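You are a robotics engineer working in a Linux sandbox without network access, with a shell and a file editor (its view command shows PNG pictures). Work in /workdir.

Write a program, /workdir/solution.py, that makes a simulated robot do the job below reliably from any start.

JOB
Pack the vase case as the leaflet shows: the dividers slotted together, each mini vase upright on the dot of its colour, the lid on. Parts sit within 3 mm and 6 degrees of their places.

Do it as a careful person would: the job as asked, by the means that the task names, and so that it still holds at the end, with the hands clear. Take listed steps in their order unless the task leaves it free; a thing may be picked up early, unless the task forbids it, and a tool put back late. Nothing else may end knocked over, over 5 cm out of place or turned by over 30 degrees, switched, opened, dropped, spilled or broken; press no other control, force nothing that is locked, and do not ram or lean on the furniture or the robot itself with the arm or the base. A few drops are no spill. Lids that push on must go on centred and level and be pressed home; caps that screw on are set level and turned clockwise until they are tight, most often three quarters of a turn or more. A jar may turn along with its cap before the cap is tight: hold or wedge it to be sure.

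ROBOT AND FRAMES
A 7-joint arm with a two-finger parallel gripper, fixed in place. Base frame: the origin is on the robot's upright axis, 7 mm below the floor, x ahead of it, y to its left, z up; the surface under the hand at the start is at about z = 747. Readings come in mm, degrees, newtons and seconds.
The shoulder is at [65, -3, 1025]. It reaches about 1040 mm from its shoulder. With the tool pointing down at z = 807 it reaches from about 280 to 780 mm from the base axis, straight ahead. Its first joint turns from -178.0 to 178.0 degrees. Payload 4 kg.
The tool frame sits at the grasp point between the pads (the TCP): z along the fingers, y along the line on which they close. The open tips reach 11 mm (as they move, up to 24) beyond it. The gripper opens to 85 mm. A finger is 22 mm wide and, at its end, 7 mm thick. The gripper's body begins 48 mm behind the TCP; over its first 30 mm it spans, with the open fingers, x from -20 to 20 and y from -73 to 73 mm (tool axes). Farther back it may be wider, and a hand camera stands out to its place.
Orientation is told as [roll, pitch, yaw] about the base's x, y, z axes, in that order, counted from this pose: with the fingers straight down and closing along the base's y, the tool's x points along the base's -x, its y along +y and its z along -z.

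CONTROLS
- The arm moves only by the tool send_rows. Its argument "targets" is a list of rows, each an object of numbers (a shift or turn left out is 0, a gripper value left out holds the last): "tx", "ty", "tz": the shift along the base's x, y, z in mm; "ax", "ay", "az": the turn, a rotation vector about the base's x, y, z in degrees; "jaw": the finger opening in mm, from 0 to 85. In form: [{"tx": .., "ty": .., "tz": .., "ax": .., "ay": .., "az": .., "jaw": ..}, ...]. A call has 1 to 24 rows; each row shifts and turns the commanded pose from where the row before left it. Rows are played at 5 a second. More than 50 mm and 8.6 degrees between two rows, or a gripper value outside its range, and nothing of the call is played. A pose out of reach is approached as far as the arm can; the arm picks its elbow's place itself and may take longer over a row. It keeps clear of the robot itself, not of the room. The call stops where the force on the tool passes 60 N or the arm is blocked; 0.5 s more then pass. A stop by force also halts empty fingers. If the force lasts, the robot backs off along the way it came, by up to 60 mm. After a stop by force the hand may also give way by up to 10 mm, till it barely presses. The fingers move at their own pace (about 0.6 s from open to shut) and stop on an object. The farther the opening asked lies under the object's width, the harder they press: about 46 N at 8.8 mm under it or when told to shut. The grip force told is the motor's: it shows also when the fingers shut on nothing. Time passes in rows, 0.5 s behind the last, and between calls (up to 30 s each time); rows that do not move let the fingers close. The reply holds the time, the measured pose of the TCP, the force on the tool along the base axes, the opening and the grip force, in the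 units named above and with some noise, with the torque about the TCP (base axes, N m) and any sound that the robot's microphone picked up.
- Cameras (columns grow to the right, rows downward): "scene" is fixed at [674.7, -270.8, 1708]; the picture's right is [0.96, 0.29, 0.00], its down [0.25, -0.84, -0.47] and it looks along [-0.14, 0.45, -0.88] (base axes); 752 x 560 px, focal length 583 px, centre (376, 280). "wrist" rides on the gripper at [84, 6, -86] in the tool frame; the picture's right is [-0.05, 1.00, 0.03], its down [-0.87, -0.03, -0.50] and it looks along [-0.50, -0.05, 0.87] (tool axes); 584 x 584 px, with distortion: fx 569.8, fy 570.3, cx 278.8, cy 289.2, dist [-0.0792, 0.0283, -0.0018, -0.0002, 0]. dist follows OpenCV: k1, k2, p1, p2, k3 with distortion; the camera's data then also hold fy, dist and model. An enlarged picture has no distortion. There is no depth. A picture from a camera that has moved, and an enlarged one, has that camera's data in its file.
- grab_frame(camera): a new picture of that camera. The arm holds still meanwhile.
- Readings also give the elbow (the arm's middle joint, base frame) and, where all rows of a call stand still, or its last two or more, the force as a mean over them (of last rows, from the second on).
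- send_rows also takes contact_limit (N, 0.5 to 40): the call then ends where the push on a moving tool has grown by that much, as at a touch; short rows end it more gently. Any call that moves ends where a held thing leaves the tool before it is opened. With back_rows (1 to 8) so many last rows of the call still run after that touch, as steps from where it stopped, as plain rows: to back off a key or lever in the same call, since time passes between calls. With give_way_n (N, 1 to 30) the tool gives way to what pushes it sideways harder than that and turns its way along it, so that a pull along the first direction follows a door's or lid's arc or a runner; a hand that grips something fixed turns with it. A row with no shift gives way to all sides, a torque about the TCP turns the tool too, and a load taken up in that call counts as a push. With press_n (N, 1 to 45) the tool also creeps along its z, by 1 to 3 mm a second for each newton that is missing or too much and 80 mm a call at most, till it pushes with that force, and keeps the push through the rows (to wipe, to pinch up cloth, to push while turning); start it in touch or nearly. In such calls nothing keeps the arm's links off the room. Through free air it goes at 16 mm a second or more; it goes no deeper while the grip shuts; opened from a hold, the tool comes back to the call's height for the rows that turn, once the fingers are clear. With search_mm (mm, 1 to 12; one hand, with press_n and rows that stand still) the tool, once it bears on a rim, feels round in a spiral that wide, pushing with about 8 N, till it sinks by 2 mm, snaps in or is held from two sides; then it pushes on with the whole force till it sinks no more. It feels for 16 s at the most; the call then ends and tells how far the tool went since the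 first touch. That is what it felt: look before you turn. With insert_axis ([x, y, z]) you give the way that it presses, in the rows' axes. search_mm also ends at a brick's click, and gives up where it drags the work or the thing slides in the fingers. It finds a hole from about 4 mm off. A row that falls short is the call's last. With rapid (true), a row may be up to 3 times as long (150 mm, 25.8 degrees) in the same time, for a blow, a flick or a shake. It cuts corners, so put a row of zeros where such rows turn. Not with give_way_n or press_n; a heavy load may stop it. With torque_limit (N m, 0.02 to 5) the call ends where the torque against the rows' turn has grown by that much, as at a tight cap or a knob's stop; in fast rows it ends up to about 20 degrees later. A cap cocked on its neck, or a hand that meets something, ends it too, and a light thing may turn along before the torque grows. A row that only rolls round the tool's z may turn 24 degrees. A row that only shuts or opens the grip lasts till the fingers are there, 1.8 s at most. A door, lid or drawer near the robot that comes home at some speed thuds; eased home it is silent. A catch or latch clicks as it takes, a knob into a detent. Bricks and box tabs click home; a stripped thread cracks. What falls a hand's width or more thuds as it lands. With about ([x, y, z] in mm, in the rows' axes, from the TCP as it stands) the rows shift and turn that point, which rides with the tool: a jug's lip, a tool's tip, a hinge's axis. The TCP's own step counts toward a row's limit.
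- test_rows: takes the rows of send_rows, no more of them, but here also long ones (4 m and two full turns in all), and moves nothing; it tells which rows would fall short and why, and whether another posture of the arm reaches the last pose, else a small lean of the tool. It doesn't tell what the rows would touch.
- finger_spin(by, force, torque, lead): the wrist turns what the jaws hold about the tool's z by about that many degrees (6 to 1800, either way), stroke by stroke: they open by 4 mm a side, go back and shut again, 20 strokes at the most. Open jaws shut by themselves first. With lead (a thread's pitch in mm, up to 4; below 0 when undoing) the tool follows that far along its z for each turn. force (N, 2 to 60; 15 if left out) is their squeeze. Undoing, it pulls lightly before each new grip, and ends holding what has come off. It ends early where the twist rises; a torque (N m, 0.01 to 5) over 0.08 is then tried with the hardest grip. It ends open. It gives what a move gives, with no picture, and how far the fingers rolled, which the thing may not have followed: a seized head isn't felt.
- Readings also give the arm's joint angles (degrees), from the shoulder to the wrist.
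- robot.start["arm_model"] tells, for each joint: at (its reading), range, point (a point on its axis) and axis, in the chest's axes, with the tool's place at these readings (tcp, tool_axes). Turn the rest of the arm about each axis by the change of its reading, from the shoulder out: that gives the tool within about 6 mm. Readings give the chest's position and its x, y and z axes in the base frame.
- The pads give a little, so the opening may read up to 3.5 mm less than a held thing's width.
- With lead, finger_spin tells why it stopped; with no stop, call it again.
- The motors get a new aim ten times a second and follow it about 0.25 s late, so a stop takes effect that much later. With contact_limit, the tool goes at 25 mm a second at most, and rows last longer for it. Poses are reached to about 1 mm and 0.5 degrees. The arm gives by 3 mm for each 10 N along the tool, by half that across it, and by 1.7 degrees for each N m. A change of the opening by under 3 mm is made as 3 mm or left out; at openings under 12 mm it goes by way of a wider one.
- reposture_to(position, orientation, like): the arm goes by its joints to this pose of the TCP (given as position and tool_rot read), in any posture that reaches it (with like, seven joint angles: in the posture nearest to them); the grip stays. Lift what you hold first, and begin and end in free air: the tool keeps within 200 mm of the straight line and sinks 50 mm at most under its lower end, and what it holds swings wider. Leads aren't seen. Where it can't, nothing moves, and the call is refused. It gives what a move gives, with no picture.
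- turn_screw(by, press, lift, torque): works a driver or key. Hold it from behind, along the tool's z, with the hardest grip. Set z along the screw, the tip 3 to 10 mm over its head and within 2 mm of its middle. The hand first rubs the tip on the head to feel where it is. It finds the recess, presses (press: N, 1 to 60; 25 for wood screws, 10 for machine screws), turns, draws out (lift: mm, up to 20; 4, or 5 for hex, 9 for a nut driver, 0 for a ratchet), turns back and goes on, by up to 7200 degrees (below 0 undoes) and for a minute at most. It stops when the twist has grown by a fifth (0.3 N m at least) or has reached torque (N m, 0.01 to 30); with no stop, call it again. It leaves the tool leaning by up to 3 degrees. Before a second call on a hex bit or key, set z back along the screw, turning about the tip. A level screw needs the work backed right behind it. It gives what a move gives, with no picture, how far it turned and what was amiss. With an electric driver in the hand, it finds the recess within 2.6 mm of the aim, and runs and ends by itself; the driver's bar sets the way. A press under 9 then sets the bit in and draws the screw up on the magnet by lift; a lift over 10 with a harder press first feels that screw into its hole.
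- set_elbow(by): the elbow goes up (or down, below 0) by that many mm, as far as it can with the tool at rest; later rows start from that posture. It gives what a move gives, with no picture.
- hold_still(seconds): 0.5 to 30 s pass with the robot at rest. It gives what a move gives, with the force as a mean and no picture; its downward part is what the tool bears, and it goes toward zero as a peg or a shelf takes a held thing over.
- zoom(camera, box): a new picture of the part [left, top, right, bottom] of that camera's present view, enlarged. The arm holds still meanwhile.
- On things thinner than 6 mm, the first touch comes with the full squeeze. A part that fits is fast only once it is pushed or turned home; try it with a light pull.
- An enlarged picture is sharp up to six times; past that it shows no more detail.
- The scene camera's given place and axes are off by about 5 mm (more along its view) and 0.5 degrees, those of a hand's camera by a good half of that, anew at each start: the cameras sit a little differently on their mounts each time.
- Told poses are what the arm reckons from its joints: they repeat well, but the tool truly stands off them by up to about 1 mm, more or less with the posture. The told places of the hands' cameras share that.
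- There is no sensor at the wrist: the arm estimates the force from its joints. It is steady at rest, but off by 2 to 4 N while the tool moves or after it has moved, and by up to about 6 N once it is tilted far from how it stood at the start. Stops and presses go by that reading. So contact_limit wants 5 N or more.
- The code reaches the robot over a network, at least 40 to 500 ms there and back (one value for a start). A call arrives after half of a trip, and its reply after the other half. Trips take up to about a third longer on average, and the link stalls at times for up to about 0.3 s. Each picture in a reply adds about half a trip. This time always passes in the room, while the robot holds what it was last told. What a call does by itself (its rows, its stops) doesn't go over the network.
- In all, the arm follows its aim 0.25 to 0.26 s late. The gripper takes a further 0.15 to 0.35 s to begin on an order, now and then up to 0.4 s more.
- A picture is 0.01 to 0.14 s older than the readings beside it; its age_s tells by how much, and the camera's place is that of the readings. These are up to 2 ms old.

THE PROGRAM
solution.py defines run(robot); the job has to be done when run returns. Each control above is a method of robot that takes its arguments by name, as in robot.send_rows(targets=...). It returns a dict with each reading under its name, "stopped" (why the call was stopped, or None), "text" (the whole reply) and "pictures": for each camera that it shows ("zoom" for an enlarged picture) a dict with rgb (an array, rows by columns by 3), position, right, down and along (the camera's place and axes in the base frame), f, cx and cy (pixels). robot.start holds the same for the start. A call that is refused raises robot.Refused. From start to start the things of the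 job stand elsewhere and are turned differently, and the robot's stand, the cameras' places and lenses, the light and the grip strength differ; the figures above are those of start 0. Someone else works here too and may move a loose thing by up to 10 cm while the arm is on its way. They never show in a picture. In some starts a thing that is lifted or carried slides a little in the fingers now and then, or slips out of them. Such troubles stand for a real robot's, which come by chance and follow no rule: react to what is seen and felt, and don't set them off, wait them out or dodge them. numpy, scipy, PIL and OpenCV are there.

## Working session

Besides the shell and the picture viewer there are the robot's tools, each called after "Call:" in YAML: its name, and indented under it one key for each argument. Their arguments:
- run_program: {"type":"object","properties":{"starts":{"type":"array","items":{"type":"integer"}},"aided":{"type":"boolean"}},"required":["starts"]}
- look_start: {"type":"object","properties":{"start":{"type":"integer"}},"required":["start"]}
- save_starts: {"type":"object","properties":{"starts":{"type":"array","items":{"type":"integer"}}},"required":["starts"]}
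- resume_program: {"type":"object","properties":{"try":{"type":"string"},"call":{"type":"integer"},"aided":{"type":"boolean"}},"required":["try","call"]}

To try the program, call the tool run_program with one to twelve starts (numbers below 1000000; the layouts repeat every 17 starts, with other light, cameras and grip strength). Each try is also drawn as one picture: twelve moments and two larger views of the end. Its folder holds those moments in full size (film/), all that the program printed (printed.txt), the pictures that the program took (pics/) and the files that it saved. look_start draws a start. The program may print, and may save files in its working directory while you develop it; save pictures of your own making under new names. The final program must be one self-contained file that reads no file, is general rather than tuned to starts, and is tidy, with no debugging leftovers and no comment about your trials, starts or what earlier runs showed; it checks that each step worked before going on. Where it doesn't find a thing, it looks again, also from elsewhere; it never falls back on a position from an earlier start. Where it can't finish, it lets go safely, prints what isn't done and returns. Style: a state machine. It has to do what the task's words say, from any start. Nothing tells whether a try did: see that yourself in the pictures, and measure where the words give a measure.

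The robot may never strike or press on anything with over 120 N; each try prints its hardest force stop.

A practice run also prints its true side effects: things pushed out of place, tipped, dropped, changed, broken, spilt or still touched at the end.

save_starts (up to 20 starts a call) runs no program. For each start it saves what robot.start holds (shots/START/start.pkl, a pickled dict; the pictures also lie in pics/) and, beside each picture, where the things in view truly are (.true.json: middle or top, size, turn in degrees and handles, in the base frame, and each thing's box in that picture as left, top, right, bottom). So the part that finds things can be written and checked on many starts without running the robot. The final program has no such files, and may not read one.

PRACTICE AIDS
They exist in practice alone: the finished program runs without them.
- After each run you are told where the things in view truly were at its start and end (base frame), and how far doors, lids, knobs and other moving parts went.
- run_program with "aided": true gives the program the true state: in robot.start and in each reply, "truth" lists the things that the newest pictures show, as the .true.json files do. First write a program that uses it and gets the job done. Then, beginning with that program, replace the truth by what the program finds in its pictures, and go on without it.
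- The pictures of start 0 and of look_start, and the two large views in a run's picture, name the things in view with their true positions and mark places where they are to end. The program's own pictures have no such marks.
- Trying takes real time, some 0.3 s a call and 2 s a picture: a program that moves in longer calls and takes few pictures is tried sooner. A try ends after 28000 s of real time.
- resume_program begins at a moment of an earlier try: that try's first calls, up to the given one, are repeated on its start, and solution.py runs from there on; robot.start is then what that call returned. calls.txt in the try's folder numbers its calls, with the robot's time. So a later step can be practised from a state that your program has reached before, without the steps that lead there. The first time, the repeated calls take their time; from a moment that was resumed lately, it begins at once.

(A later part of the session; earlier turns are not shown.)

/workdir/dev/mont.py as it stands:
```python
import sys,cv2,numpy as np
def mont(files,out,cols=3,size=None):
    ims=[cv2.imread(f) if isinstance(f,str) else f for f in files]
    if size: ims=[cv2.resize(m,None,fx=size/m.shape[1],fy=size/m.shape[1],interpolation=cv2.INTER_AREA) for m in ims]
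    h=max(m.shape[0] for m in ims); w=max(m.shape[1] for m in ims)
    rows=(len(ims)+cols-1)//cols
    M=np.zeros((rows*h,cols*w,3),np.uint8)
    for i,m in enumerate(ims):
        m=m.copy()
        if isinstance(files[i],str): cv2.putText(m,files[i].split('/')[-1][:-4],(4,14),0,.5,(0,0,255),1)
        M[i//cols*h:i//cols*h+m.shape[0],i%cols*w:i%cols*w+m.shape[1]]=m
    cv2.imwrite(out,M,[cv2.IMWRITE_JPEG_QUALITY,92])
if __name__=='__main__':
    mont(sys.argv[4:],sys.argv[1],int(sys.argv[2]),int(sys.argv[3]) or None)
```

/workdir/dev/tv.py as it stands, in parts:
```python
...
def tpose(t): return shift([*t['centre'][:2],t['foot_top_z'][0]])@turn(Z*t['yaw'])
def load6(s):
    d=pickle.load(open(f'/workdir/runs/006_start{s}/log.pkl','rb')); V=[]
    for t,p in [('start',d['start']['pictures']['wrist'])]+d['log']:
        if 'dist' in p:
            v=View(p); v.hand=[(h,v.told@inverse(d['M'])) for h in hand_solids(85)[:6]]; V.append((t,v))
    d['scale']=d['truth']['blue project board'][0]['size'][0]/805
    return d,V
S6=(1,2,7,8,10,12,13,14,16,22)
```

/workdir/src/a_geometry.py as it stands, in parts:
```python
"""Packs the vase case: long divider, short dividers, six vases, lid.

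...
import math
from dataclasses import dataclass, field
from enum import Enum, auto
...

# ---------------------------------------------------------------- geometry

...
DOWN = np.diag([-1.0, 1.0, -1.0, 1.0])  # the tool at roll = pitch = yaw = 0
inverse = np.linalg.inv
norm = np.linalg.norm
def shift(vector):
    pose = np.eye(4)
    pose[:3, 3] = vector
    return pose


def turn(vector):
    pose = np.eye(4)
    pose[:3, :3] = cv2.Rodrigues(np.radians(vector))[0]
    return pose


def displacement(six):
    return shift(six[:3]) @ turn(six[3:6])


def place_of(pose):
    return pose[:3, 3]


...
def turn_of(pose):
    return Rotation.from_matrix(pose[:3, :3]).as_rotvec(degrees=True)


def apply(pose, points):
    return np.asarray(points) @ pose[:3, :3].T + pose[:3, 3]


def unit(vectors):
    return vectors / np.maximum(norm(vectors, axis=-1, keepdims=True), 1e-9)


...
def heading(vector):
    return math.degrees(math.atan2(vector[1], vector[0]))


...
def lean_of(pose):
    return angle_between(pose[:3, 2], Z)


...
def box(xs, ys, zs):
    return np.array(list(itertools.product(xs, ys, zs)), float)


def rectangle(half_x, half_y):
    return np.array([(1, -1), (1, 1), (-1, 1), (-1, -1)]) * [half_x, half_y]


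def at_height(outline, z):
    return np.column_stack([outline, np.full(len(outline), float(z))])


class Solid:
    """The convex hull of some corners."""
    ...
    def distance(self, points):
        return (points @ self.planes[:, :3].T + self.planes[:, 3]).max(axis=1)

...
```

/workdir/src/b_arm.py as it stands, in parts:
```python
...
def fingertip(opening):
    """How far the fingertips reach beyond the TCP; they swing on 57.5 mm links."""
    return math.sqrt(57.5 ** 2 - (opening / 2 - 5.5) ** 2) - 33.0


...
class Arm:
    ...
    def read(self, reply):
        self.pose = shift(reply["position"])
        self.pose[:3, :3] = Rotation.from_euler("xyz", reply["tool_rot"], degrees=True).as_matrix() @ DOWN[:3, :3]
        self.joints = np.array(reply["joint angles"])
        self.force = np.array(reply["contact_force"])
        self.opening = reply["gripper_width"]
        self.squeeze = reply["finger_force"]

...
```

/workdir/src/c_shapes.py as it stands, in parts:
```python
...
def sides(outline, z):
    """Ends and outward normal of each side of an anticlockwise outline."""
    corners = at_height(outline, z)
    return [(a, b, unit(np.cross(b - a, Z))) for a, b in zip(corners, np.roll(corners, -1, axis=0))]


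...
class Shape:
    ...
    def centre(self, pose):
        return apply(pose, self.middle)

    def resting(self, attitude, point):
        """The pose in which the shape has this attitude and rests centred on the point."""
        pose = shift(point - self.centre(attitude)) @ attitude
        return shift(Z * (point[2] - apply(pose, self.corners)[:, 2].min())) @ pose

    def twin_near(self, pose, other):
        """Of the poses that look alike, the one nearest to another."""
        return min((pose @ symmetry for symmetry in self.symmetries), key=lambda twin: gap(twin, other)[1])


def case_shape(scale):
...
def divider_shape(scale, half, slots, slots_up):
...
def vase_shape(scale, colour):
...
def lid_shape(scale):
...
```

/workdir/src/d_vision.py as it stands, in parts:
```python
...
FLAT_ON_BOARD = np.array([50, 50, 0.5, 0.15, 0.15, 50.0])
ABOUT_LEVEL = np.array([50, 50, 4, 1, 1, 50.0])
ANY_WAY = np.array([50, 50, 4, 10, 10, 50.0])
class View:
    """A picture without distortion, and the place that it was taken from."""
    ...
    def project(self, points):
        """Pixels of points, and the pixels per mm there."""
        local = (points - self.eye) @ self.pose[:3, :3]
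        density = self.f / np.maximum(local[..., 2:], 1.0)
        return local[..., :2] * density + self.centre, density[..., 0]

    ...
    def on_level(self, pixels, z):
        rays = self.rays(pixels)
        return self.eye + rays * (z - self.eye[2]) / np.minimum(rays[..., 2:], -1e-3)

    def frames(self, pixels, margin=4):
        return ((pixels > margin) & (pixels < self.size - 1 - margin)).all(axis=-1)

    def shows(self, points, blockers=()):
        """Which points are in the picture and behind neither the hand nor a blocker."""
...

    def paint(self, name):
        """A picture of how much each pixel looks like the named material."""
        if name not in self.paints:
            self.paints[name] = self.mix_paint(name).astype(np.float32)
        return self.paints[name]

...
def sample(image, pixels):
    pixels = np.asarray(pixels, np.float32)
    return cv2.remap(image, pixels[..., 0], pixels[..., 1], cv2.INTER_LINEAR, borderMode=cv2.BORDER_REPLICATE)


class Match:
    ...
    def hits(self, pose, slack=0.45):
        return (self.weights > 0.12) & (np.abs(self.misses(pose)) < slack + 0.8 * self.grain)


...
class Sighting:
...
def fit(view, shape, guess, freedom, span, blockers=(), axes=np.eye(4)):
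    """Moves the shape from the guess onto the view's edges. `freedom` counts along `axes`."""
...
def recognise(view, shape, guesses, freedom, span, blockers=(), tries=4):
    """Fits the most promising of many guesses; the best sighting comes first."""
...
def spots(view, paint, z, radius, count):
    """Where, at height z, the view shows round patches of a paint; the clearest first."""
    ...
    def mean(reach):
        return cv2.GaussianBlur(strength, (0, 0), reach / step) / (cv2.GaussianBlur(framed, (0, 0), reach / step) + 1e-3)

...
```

View /workdir/v/a.jpg

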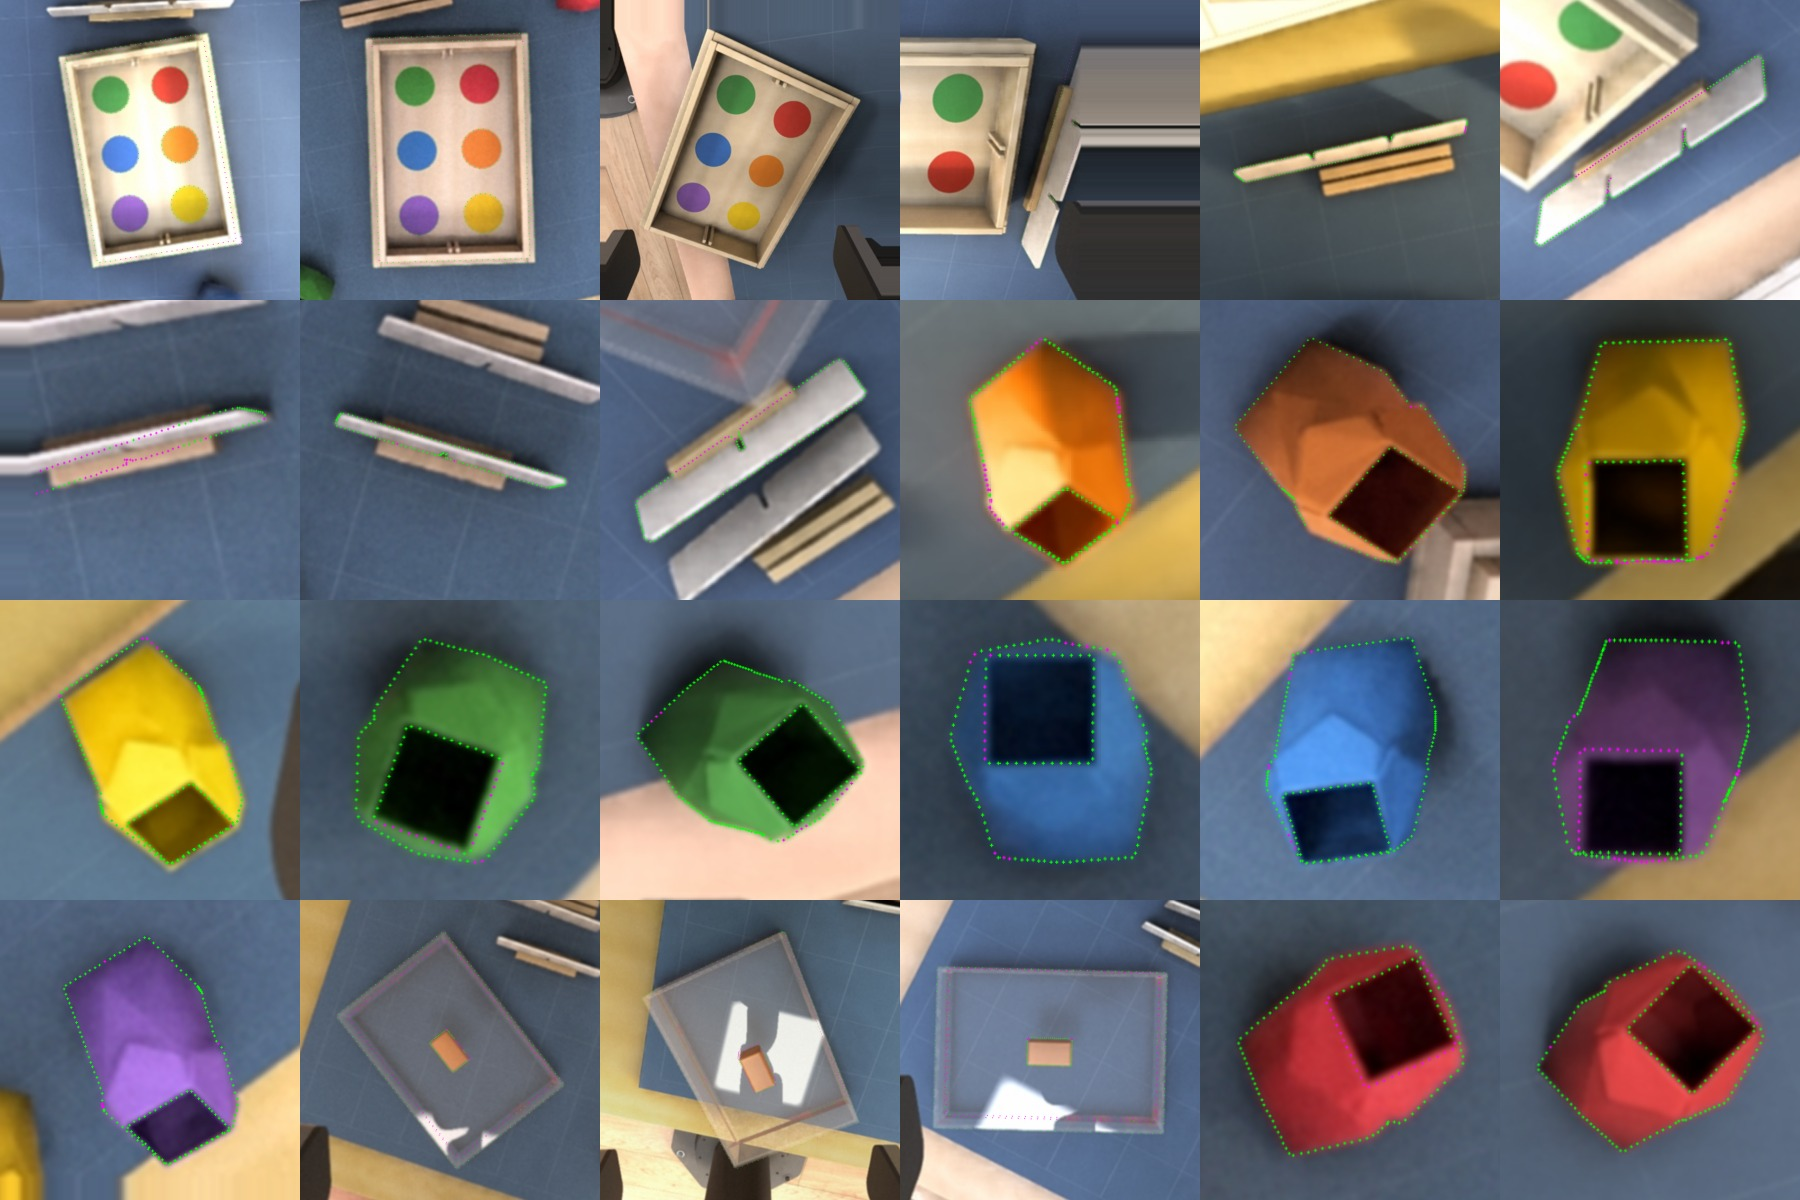

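```bash
cd /workdir; cat > src/e_parts.py <<'EOF'
# ------------------------------------------------------------------- parts


@dataclass
class Grasp:
    tool: np.ndarray  # the tool in the part's frame
    opened: float
    shut: float
    cost: float


def pinch(point, roll, pitch, depth, width):
    """The tool pose whose fingertips reach `depth` past a point of a part."""
    return shift(point) @ turn(Z * roll) @ turn(Y * pitch) @ DOWN @ shift(Z * (depth - fingertip(width)))


class Part:
    """A thing of the job. Its frame is at the middle of its foot, z up."""
    needed = 0.7  # support at which a sighting counts
    play = np.array([4, 0.5, 4, 1, 8, 1.0])  # how it can shift in the fingers, along the tool's axes
    hover = 0.0  # height over its seat from which it is aimed
    press = 0.0  # force with which it is pushed home

    def __init__(self, name, shape, seat=None):
        self.name, self.shape, self.seat = name, shape, seat
        self.pose = None  # where it was seen last
        self.missing = True
        self.packed = False

    def standing(self, point, yaw):
        return self.shape.resting(turn(Z * yaw), point)


class Case(Part):
    needed = 0.55

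    def __init__(self, scale):
        super().__init__("case", case_shape(scale))
        self.colours = None  # of the dots, in the order of CELLS

    def sightings(self, view, world):
        """Any two neighbouring dots, or packed vases, suggest where the case is."""
        scale = self.shape.scale
        marks = np.vstack([spots(view, colour, world.mark_height(colour), 16, 3) for colour in VASE_ORDER])
        marks = marks[world.on_table(marks)] * [1, 1, 0] + Z * world.level
        cells = CELLS * [scale, scale, 0]
        options = []
        for (a, b), (c, d) in itertools.product(itertools.combinations(marks, 2), itertools.combinations(cells, 2)):
            if norm(c - d) < 1.1 * CELL * scale and abs(norm(a - b) - norm(c - d)) < 8:
                guess = shift((a + b) / 2) @ turn(Z * (heading(b - a) - heading(d - c))) @ shift(-(c + d) / 2)
                apart = norm(apply(guess, cells)[:, None] - marks, axis=2).min(axis=1)
                options.append((np.minimum(apart, 15).sum(), guess))
        guesses = [guess for misfit, guess in sorted(options, key=lambda option: option[0])[:16] if misfit < 58]
        return recognise(view, self.shape, guesses, ABOUT_LEVEL, 9)

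    def colour_table(self, view, pose, world):
        """How much each cell (rows) shows each colour (columns)."""
        ring = at_height(rectangle(6, 6), 0)
        table = np.zeros((len(CELLS), len(VASE_ORDER)))
        for column, colour in enumerate(VASE_ORDER):
            middles = apply(pose, CELLS * self.shape.scale) * [1, 1, 0] + Z * world.mark_height(colour)
            table[:, column] = sample(view.paint(colour), view.project(middles[:, None] + ring)[0]).mean(axis=1)
        return table ** 2


class Divider(Part):
    needed = 0.62
    play = np.array([4, 0.5, 4, 0.15, 8, 0.4])
    hover = RIM - FLOOR + 8
    press = 8.0

    def __init__(self, name, scale, seat, crosswise):
        self.half = (SHORT_HALF if crosswise else LONG_HALF) * scale
        self.crosswise = crosswise
        slots = (0,) if crosswise else (-CELL / 2, CELL / 2)
        super().__init__(name, divider_shape(scale, self.half / scale, slots, slots_up=not crosswise), seat)

    def sightings(self, view, world):
        """Each straight white edge may be the top or the foot of a divider."""
        height = DIVIDER_HEIGHT * self.shape.scale
        guesses = []
        for pixels in view.white_lines():
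            for z in (0, height):
                a, b = view.on_level(pixels, world.level + z) - Z * z
                if 25 < norm(b - a) < 2 * self.half + 10 and world.on_table(np.array([a, b])).all():
                    inward = unit(b - a) * (self.half - 2)
                    guesses += [self.standing(middle, heading(b - a)) for middle in (a + inward, b - inward)]
        seen = recognise(view, self.shape, guesses, FLAT_ON_BOARD, 4, tries=10)
        return [sighting for sighting in seen if self.ends_show(view, sighting.pose)]

    def ends_show(self, view, pose):
        """Whether the white stops at both ends, so that this is no piece of something longer."""
        top = DIVIDER_HEIGHT * self.shape.scale - 2
        points = apply(pose, [[(side * (self.half + x), 0, top) for x in (-8, -5, 5, 8)] for side in (-1, 1)])
        colours = sample(view.rgb, view.project(points)[0])
        change = norm(colours[:, :2].mean(axis=1) - colours[:, 2:].mean(axis=1), axis=1)
        return view.shows(points.reshape(-1, 3)).all() and change.min() > 0.15

    def grasps(self):
        """By the faces; a short divider is held beside its slot, clear of the long one."""
        top = DIVIDER_HEIGHT * self.shape.scale
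        offsets = (17, 25, 33, -17, -25) if self.crosswise else (0, 10, -10, 45, -45)
        return [Grasp(twin @ pinch((x, 0, top), 0, 0, 15, 2), 13, 0, abs(x) + 20 * (x < 0))
                for twin in self.shape.symmetries for x in offsets]


class Vase(Part):
    play = np.array([4, 1, 4, 3, 12, 12.0])
    hover = VASE_HEIGHT + 8

    def __init__(self, colour, scale, seat):
        super().__init__(f"{colour} vase", vase_shape(scale, colour), seat)
        self.colour = colour

    def sightings(self, view, world):
        seen = []
        for spot in spots(view, self.colour, world.level + 27, 24, 5):
            if not world.on_table(spot):
                continue
            foot = spot * [1, 1, 0] + Z * world.ground(spot)
            seen += recognise(view, self.shape, [self.standing(foot, yaw) for yaw in (0, 30, 60)], ANY_WAY, 12)
            if max(sighting.support for sighting in seen) < 0.85:
                attitudes = [turn(Z * yaw) @ turn(Y * lean) @ turn(Z * roll) for yaw in range(0, 360, 30)
                             for lean in (20, 90) for roll in (-21, 21)]
                attitudes += [turn(Z * yaw) @ turn(Y * 180) for yaw in (0, 30, 60)]
                guesses = [self.shape.resting(attitude, foot) for attitude in attitudes]
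                seen += recognise(view, self.shape, guesses, ANY_WAY, 10, tries=10)
        return sorted(seen, key=lambda sighting: -sighting.merit)

    def grasps(self):
        """Across two corners, which leaves room in a full case; lightly, for the vase is paper."""
        scale = self.shape.scale
        grasps = []
        for roll in np.arange(0, 360, 22.5):
            if roll % 90 == 0:
                continue
            by_corners = roll % 90 == 45
            width = (43 if by_corners else 40.5) * scale
            for pitch in (0, 15, 25, 35, 45, 60, 70, 90, 105, 120, 135):
                height = np.interp(pitch, (0, 15, 45, 60), (DIVIDER_HEIGHT * scale + 12, 38, 33, 28))
                for side, room in itertools.product({-pitch, pitch}, (17, 10)):
                    cost = pitch + 30 * (not by_corners) + (17 - room) * 3
                    grasps.append(Grasp(pinch(Z * height, roll, side, 9, width), width + room, width - 5.2, cost))
        return grasps


class Lid(Part):
    needed = 0.4
    play = np.array([3, 0.7, 2, 0.5, 4, 1.0])
    hover = FLOOR + VASE_HEIGHT - LEDGE + 8
    press = 15.0

    def __init__(self, scale, seat):
        super().__init__("lid", lid_shape(scale), seat)

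    def sightings(self, view, world):
        seen = []
        for spot in spots(view, "handle", world.level + 55, 12, 6):
            if world.on_table(spot):
                guesses = [self.standing(spot - Z * 55, yaw) for yaw in range(0, 180, 9)]
                seen += recognise(view, self.shape, guesses, FLAT_ON_BOARD, 9, tries=2)
        return sorted(seen, key=lambda sighting: -sighting.merit)

    def grasps(self):
        scale = self.shape.scale
        tips = Z * (LID_TOP * scale + 2.5)
        return [Grasp(pinch(tips, roll, 0, 0, width * scale), width + 16, width * scale - 7, width)
                for roll, width in ((0, 17.8), (180, 17.8), (90, 31.5), (270, 31.5))]


EOF
cat > src/f_world.py <<'EOF'
# ------------------------------------------------------------------- world

MAP_STEP = 5.0
ARM_RANGE = 1100.0


def bare_board(view, points):
    """At which of the points the view shows the blue board."""
    pixels = view.project(points)[0]
    hue, saturation, value = sample(view.hsv, pixels).transpose(2, 0, 1)
    return view.frames(pixels) & (abs(hue - 212) < 32) & (saturation > 0.13) & (value > 0.12)


class World:
    """What is known about the board and the things on it."""

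    def __init__(self, level):
        self.level = level  # height of the board's top
        self.board, self.board_half = None, None
        self.case = Case(1.0)
        self.parts = []
        self.held = None
        axis = np.arange(-ARM_RANGE, ARM_RANGE, MAP_STEP)
        self.grid = np.stack(np.meshgrid(axis, axis, level), axis=-1)[:, :, 0]
        self.bare = np.zeros(self.grid.shape[:2], bool)

    def find_board(self, views):
        """The board is the largest blue patch in reach; its y axis points away from the robot."""
        self.grid[..., 2] = self.level
        self.bare = np.any([bare_board(view, self.grid) for view in views], axis=0)
        self.bare &= norm(self.grid[..., :2], axis=-1) < ARM_RANGE
        patches, count = ndimage.label(ndimage.binary_opening(self.bare, iterations=3))
        if not count:
            return False
        largest = patches == np.bincount(patches.ravel())[1:].argmax() + 1
        middle, size, yaw = cv2.minAreaRect(self.grid[largest][:, :2].astype(np.float32))
        if min(size) < 200:
            return False
        self.board = shift([*middle, self.level]) @ turn(Z * (yaw + 90 * (size[0] < size[1])))
        if self.board[:2, 1] @ middle < 0:
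            self.board = self.board @ turn(Z * 180)
        self.board_half = np.array([max(size), min(size)]) / 2
        return True

    def unpack_kit(self, view, pose, scale):
        """Lists the parts in the leaflet's order, with their seats in the case."""
        self.level = self.board[2, 3] = pose[2, 3]
        self.case = Case(scale)
        self.case.pose, self.case.missing = pose, False
        table = self.case.colour_table(view, pose, self)
        self.case.colours = [VASE_ORDER[column] for column in linear_sum_assignment(-table)[1]]
        floor = shift(Z * FLOOR * scale)
        self.parts = [Divider("long divider", scale, floor, crosswise=False)]
        self.parts += [Divider(f"{which} short divider", scale, floor @ shift(X * x * scale) @ turn(Z * 90), crosswise=True)
                       for which, x in (("first", -CELL / 2), ("second", CELL / 2))]
        self.parts += [Vase(colour, scale, shift(CELLS[self.case.colours.index(colour)] * scale)) for colour in VASE_ORDER]
        self.parts += [Lid(scale, shift(Z * LEDGE * scale))]

    def on_table(self, points):
        return (abs(apply(inverse(self.board), points)[..., :2]) < self.board_half + [220, 100]).all(axis=-1)

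    def ground(self, point):
        on_board = (abs(apply(inverse(self.board), point)[:2]) < self.board_half).all()
        return self.level - BOARD_THICKNESS * (not on_board)

    def mark_height(self, colour):
        """The height at which a cell shows its colour: that of its dot, or of its vase."""
        packed = any(part.packed and part.name.startswith(colour) for part in self.parts)
        return self.level + FLOOR + 42 * packed

    def seat_of(self, part):
        return self.case.pose @ part.seat

    def things(self, *but):
        return [part for part in [self.case, *self.parts] if not part.missing and part not in (*but, self.held)]

    def blockers(self, part):
        return [(solid, other.pose) for other in self.things(part) for solid in other.shape.opaque]

    def put(self, part, pose):
        """Notes where a part is; what is packed goes with the case."""
        if part is self.case:
            for other in self.parts:
                if other.packed:
                    other.pose = pose @ inverse(part.pose) @ other.pose
        part.pose, part.missing = pose, False

    def settled(self, view, part, sighting):
        """A part that seems to stand upright on the board or the table is fitted as doing so."""
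        for level in (self.level, self.level - BOARD_THICKNESS):
            if lean_of(sighting.pose) < 5 and abs(sighting.pose[2, 3] - level) < 4.5:
                foot = view.on_level(view.project(place_of(sighting.pose))[0], level)
                guess = part.standing(foot, heading(sighting.pose[:3, 0]))
                upright = fit(view, part.shape, guess, FLAT_ON_BOARD, 3, self.blockers(part))
                if upright.support > sighting.support - 0.08:
                    return upright
        return sighting

    def follow(self, view, part):
        """Fits a part where it was seen last."""
        stands = lean_of(part.pose) < 1
        sighting = fit(view, part.shape, part.pose, FLAT_ON_BOARD if stands else ANY_WAY, 4, self.blockers(part))
        return self.settled(view, part, sighting)

    def taken(self, part, pose):
        """Whether another thing is known to be where this sighting puts the part."""
        inner = apply(pose, part.shape.middle + 0.8 * (part.shape.corners - part.shape.middle))
        for other in self.things(part):
            local = apply(inverse(other.pose), inner)
            if np.mean(np.min([solid.distance(local) for solid in other.shape.solids], axis=0) < 1.5) > 0.5:
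                return True
        return False

    def discover(self, view, part):
        """Searches a whole view for a part. Returns whether it is there."""
        for sighting in part.sightings(view, self):
            if sighting.support < part.needed - 0.25:
                continue
            pose = self.by_colours(view, sighting.pose) if part is self.case else sighting.pose
            before = part.pose, part.missing
            self.put(part, pose)
            sighting = self.follow(view, part) if self.parts else sighting
            if sighting.support > part.needed and sighting.shown > 0.45 and not self.taken(part, sighting.pose):
                self.put(part, sighting.pose)
                return True
            self.put(part, before[0])
            part.missing = before[1]
        return False

    def by_colours(self, view, pose):
        """The case's pose, turned the way round in which its colours match."""
        if self.case.colours is None:
            return pose
        columns = [VASE_ORDER.index(colour) for colour in self.case.colours]
        return max((pose @ twin for twin in self.case.shape.symmetries),
                   key=lambda twin: self.case.colour_table(view, twin, self)[range(len(CELLS)), columns].sum())

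    def locate(self, view, part, least_shown=0.4):
        """Finds a part in a view, where it was or elsewhere. Returns whether it is there."""
        if part.pose is not None:
            sighting = self.follow(view, part)
            if sighting.support > part.needed + 0.1 and sighting.shown > least_shown:
                self.put(part, sighting.pose)
                return True
        return self.discover(view, part)

    def review(self, view, but=None):
        """Notices loose things that are no longer where they were."""
        for part in self.things(but):
            if not part.packed and view.shows(apply(part.pose, part.shape.corners)).mean() > 0.8:
                sighting = self.follow(view, part)
                if sighting.shown > 0.7 and sighting.support < part.needed - 0.2:
                    part.missing = not self.discover(view, part)

    def furniture(self):
        """Board, table, and the slope that the leaflet may fill behind the board."""
        x, y = self.board_half
        slope = [(side * 900, y + back, z) for side in (-1, 1) for back, z in ((5, -9), (200, 265), (400, 265), (400, -9))]
        return [Solid(box((-x, x), (-y, y), (-100, 0))), Solid(slope),
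                Solid(box((-x - 400, x + 400), (-y - 90, y + 600), (-100, -BOARD_THICKNESS)))]

    def clearance(self, points, *but):
        """How near the points come to the furniture or to a thing."""
        local = apply(inverse(self.board), points)
        nearest = min(solid.distance(local).min() for solid in self.fixed)
        for part in self.things(*but):
            near = points[norm(points - part.shape.centre(part.pose), axis=1) < part.shape.radius + max(nearest, 0)]
            if len(near):
                local = apply(inverse(part.pose), near)
                nearest = min(nearest, *(solid.distance(local).min() for solid in part.shape.solids))
        return nearest

    def free_places(self, part, count=3):
        """Roomy places on the bare board, at an easy reach, where a part can be put down."""
        room = ndimage.distance_transform_edt(ndimage.binary_closing(self.bare)) * MAP_STEP
        points, room = self.grid[room > 35], room[room > 35] + 25
        for other in self.things(part):
            local = apply(inverse(other.pose), points + Z * 3)
            room = np.min([room, *(solid.distance(local) for solid in other.shape.solids)], axis=0)
        worth = np.minimum(room, 110) - 0.5 * np.maximum(abs(norm(points[:, :2], axis=1) - 590) - 70, 0)
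        places = []
        for point in points[room > part.shape.radius][np.argsort(-worth[room > part.shape.radius])]:
            if len(places) < count and all(norm(point - place) > 70 for place in places):
                places.append(point * [1, 1, 0] + Z * self.level)
        return places


def calibrate(shots, case):
    """Solves for the wrist camera's offset on its mount, the case's pose and the kit's scale.

    `shots` are (view, sighting) pairs of the empty case from several sides.
    Also returns the worst view's error in mm.
    """
    lines = []
    for view, sighting in shots:
        on_dots = sighting.match.hits(sighting.pose) & (sighting.match.owners == 0)
        twin = inverse(case.shape.twin_near(sighting.pose, case.pose)) @ sighting.pose
        lines.append((view.told, apply(twin, sighting.match.points[on_dots]) / case.shape.scale,
                      sighting.match.planes[on_dots] @ view.pose[:3, :3]))

    def unpack(x):
        return displacement(x[:6]), case.pose @ displacement(x[6:12]), 1 + x[12] / 100

    def misses(x):
        correction, pose, scale = unpack(x)
        return [(apply(inverse(told @ correction) @ pose, points * scale) * planes).sum(axis=1)
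                for told, points, planes in lines]

    doubt = np.array([8, 8, 8, 1, 1, 1, 100, 100, 100, 0.3, 0.3, 100, 10])
    x = least_squares(lambda x: np.concatenate([*misses(x), x / doubt]), np.zeros(13), loss="soft_l1", f_scale=0.5).x
    return *unpack(x), max(math.sqrt(np.mean(miss ** 2)) for miss in misses(x))


EOF
python3 - <<'EOF'
import re
p='/workdir/src/d_vision.py'; s=open(p).read()
s=s.replace('''    def paint(self, name):''','''    def white_lines(self):
        """The ends of the straight edges that have white on one side."""
        found = cv2.createLineSegmentDetector().detect((self.rgb.min(axis=2) * 255).astype(np.uint8))[0]
        if found is None:
            return []
        ends = found.reshape(-1, 2, 2)
        across = unit(ends[:, 1] - ends[:, 0])[:, ::-1] * [1, -1]
        beside = ends.mean(axis=1, keepdims=True) + across[:, None] * np.array([[-2], [-1], [1], [2]])
        return ends[sample(self.paint("white"), beside).max(axis=1) > 0.85]

    def paint(self, name):''')
open(p,'w').write(s)
p='/workdir/src/a_geometry.py'; s=open(p).read()
s=s.replace('''# ---------------------------------------------------------------- geometry''','''VASE_ORDER = ("yellow", "orange", "red", "purple", "blue", "green")  # steps 4 and 5 of the leaflet
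TABLE_HEIGHT = 747.0  # as the job gives it; good for the first looks only

# ---------------------------------------------------------------- geometry''').replace("import dataclass, field","import dataclass")
open(p,'w').write(s)
p='/workdir/src/f_world.py'; s=open(p).read()
s=s.replace("        self.board_half = np.array([max(size), min(size)]) / 2\n","        self.board_half = np.array([max(size), min(size)]) / 2\n        self.fixed = self.furniture()\n").replace("self.board, self.board_half = None, None","self.board, self.board_half, self.fixed = None, None, []")
open(p,'w').write(s)
EOF
cat > dev/t2.py <<'EOF'
from tv import *
import json
for i in range(17):
    st=pickle.load(open(f'../shots/{i}/start.pkl','rb')); w=World(756.); ok=w.find_board([View(st['pictures']['scene'])])
    T={t['name']:t for f in ('scene','wrist') for t in json.load(open(f'../shots/{i}/pics/000_{f}.true.json'))['things']}; B=T.get('blue project board')
    print(i,ok,w.board_half*2,*((place_of(w.board)[:2]-B['centre'][:2],round(heading(w.board[:,0])-B['yaw'],1),B['size'][:2]) if B else ()))
out={}
for s in S6:
    d,V=load6(s); t0=time.time(); w=World(756.); sv=[v for t,v in V if t=='survey']; w.find_board(sv)
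    shots=[]
    for t,v in V:
        S=w.case.sightings(v,w)
        if S and S[0].support>.6 and S[0].shown>.6: shots.append((v,fit(v,w.case.shape,S[0].pose,np.array([50,50,50,3,3,50.]),3)))
    P=shots[-1][1].pose; w.case.pose=shift(place_of(P))@turn(Z*heading(P[:,0]))
    C,P,k,e=calibrate(shots,w.case)
    for t,v in V: v.pose=v.told@C
    w.unpack_kit([v for v,_ in shots if v in sv][0],P,k)
    print(s,len(shots),place_of(C),turn_of(C),'k',round(k,4),round(d['scale'],4),'e',round(e,2),place_of(P)-place_of(tpose(d['truth']['vase case'][0])),''.join(c[0] for c in w.case.colours),w.board_half*2)
    for p in w.parts:
        for v in sv:
            if p.missing: w.discover(v,p)
        n=p.name.split()[-2] if 'lid' not in p.name else 'lid'
        ts=[t for k_,tt in d['truth'].items() for t in tt if n in k_ and 'board' not in k_]
        if p.missing: print('   MISSING',p.name); continue
        t=min(ts,key=lambda t:norm(p.shape.centre(p.pose)-t['centre'])); e=p.shape.centre(p.pose)-t['centre']
        if norm(e)>2.5 or t['tilt']>0 or lean_of(p.pose)>1: print('   ',p.name,e,round(lean_of(p.pose)),t['tilt'])
    out[s]=(C,k,[(p.name,p.pose) for p in [w.case]+w.parts])
print(time.time()-t0); pickle.dump(out,open('cal6.pkl','wb'))
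EOF
cd dev; python3 t2.py
```

```text
0 True [808.79 314.86] [ 2.2  14.03] 0.3 [805.0, 316.0]
1 True [802.57 314.66]
2 True [672.25 316.82] [ 30.98 -43.29] -0.4 [780.0, 306.0]
3 True [788.68 306.1 ] [ 1.98 -1.22] -0.3 [798.0, 314.0]
4 True [804.89 326.54] [  4.35 -17.52] 1.0 [821.0, 322.0]
5 True [785.88 306.99] [  8.35 -15.59] -0.0 [805.0, 316.0]
6 True [800.28 312.96] [-6.72  4.12] 0.1 [810.0, 318.0]Traceback (most recent call last):
  File "/workdir/dev/t2.py", line 6, in <module>
    print(i,ok,w.board_half*2,*((place_of(w.board)[:2]-B['centre'][:2],round(heading(w.board[:,0])-B['yaw'],1),B['size'][:2]) if B else ()))
               ~~~~~~~~~~~~^~
TypeError: unsupported operand type(s) for *: 'NoneType' and 'int'
```

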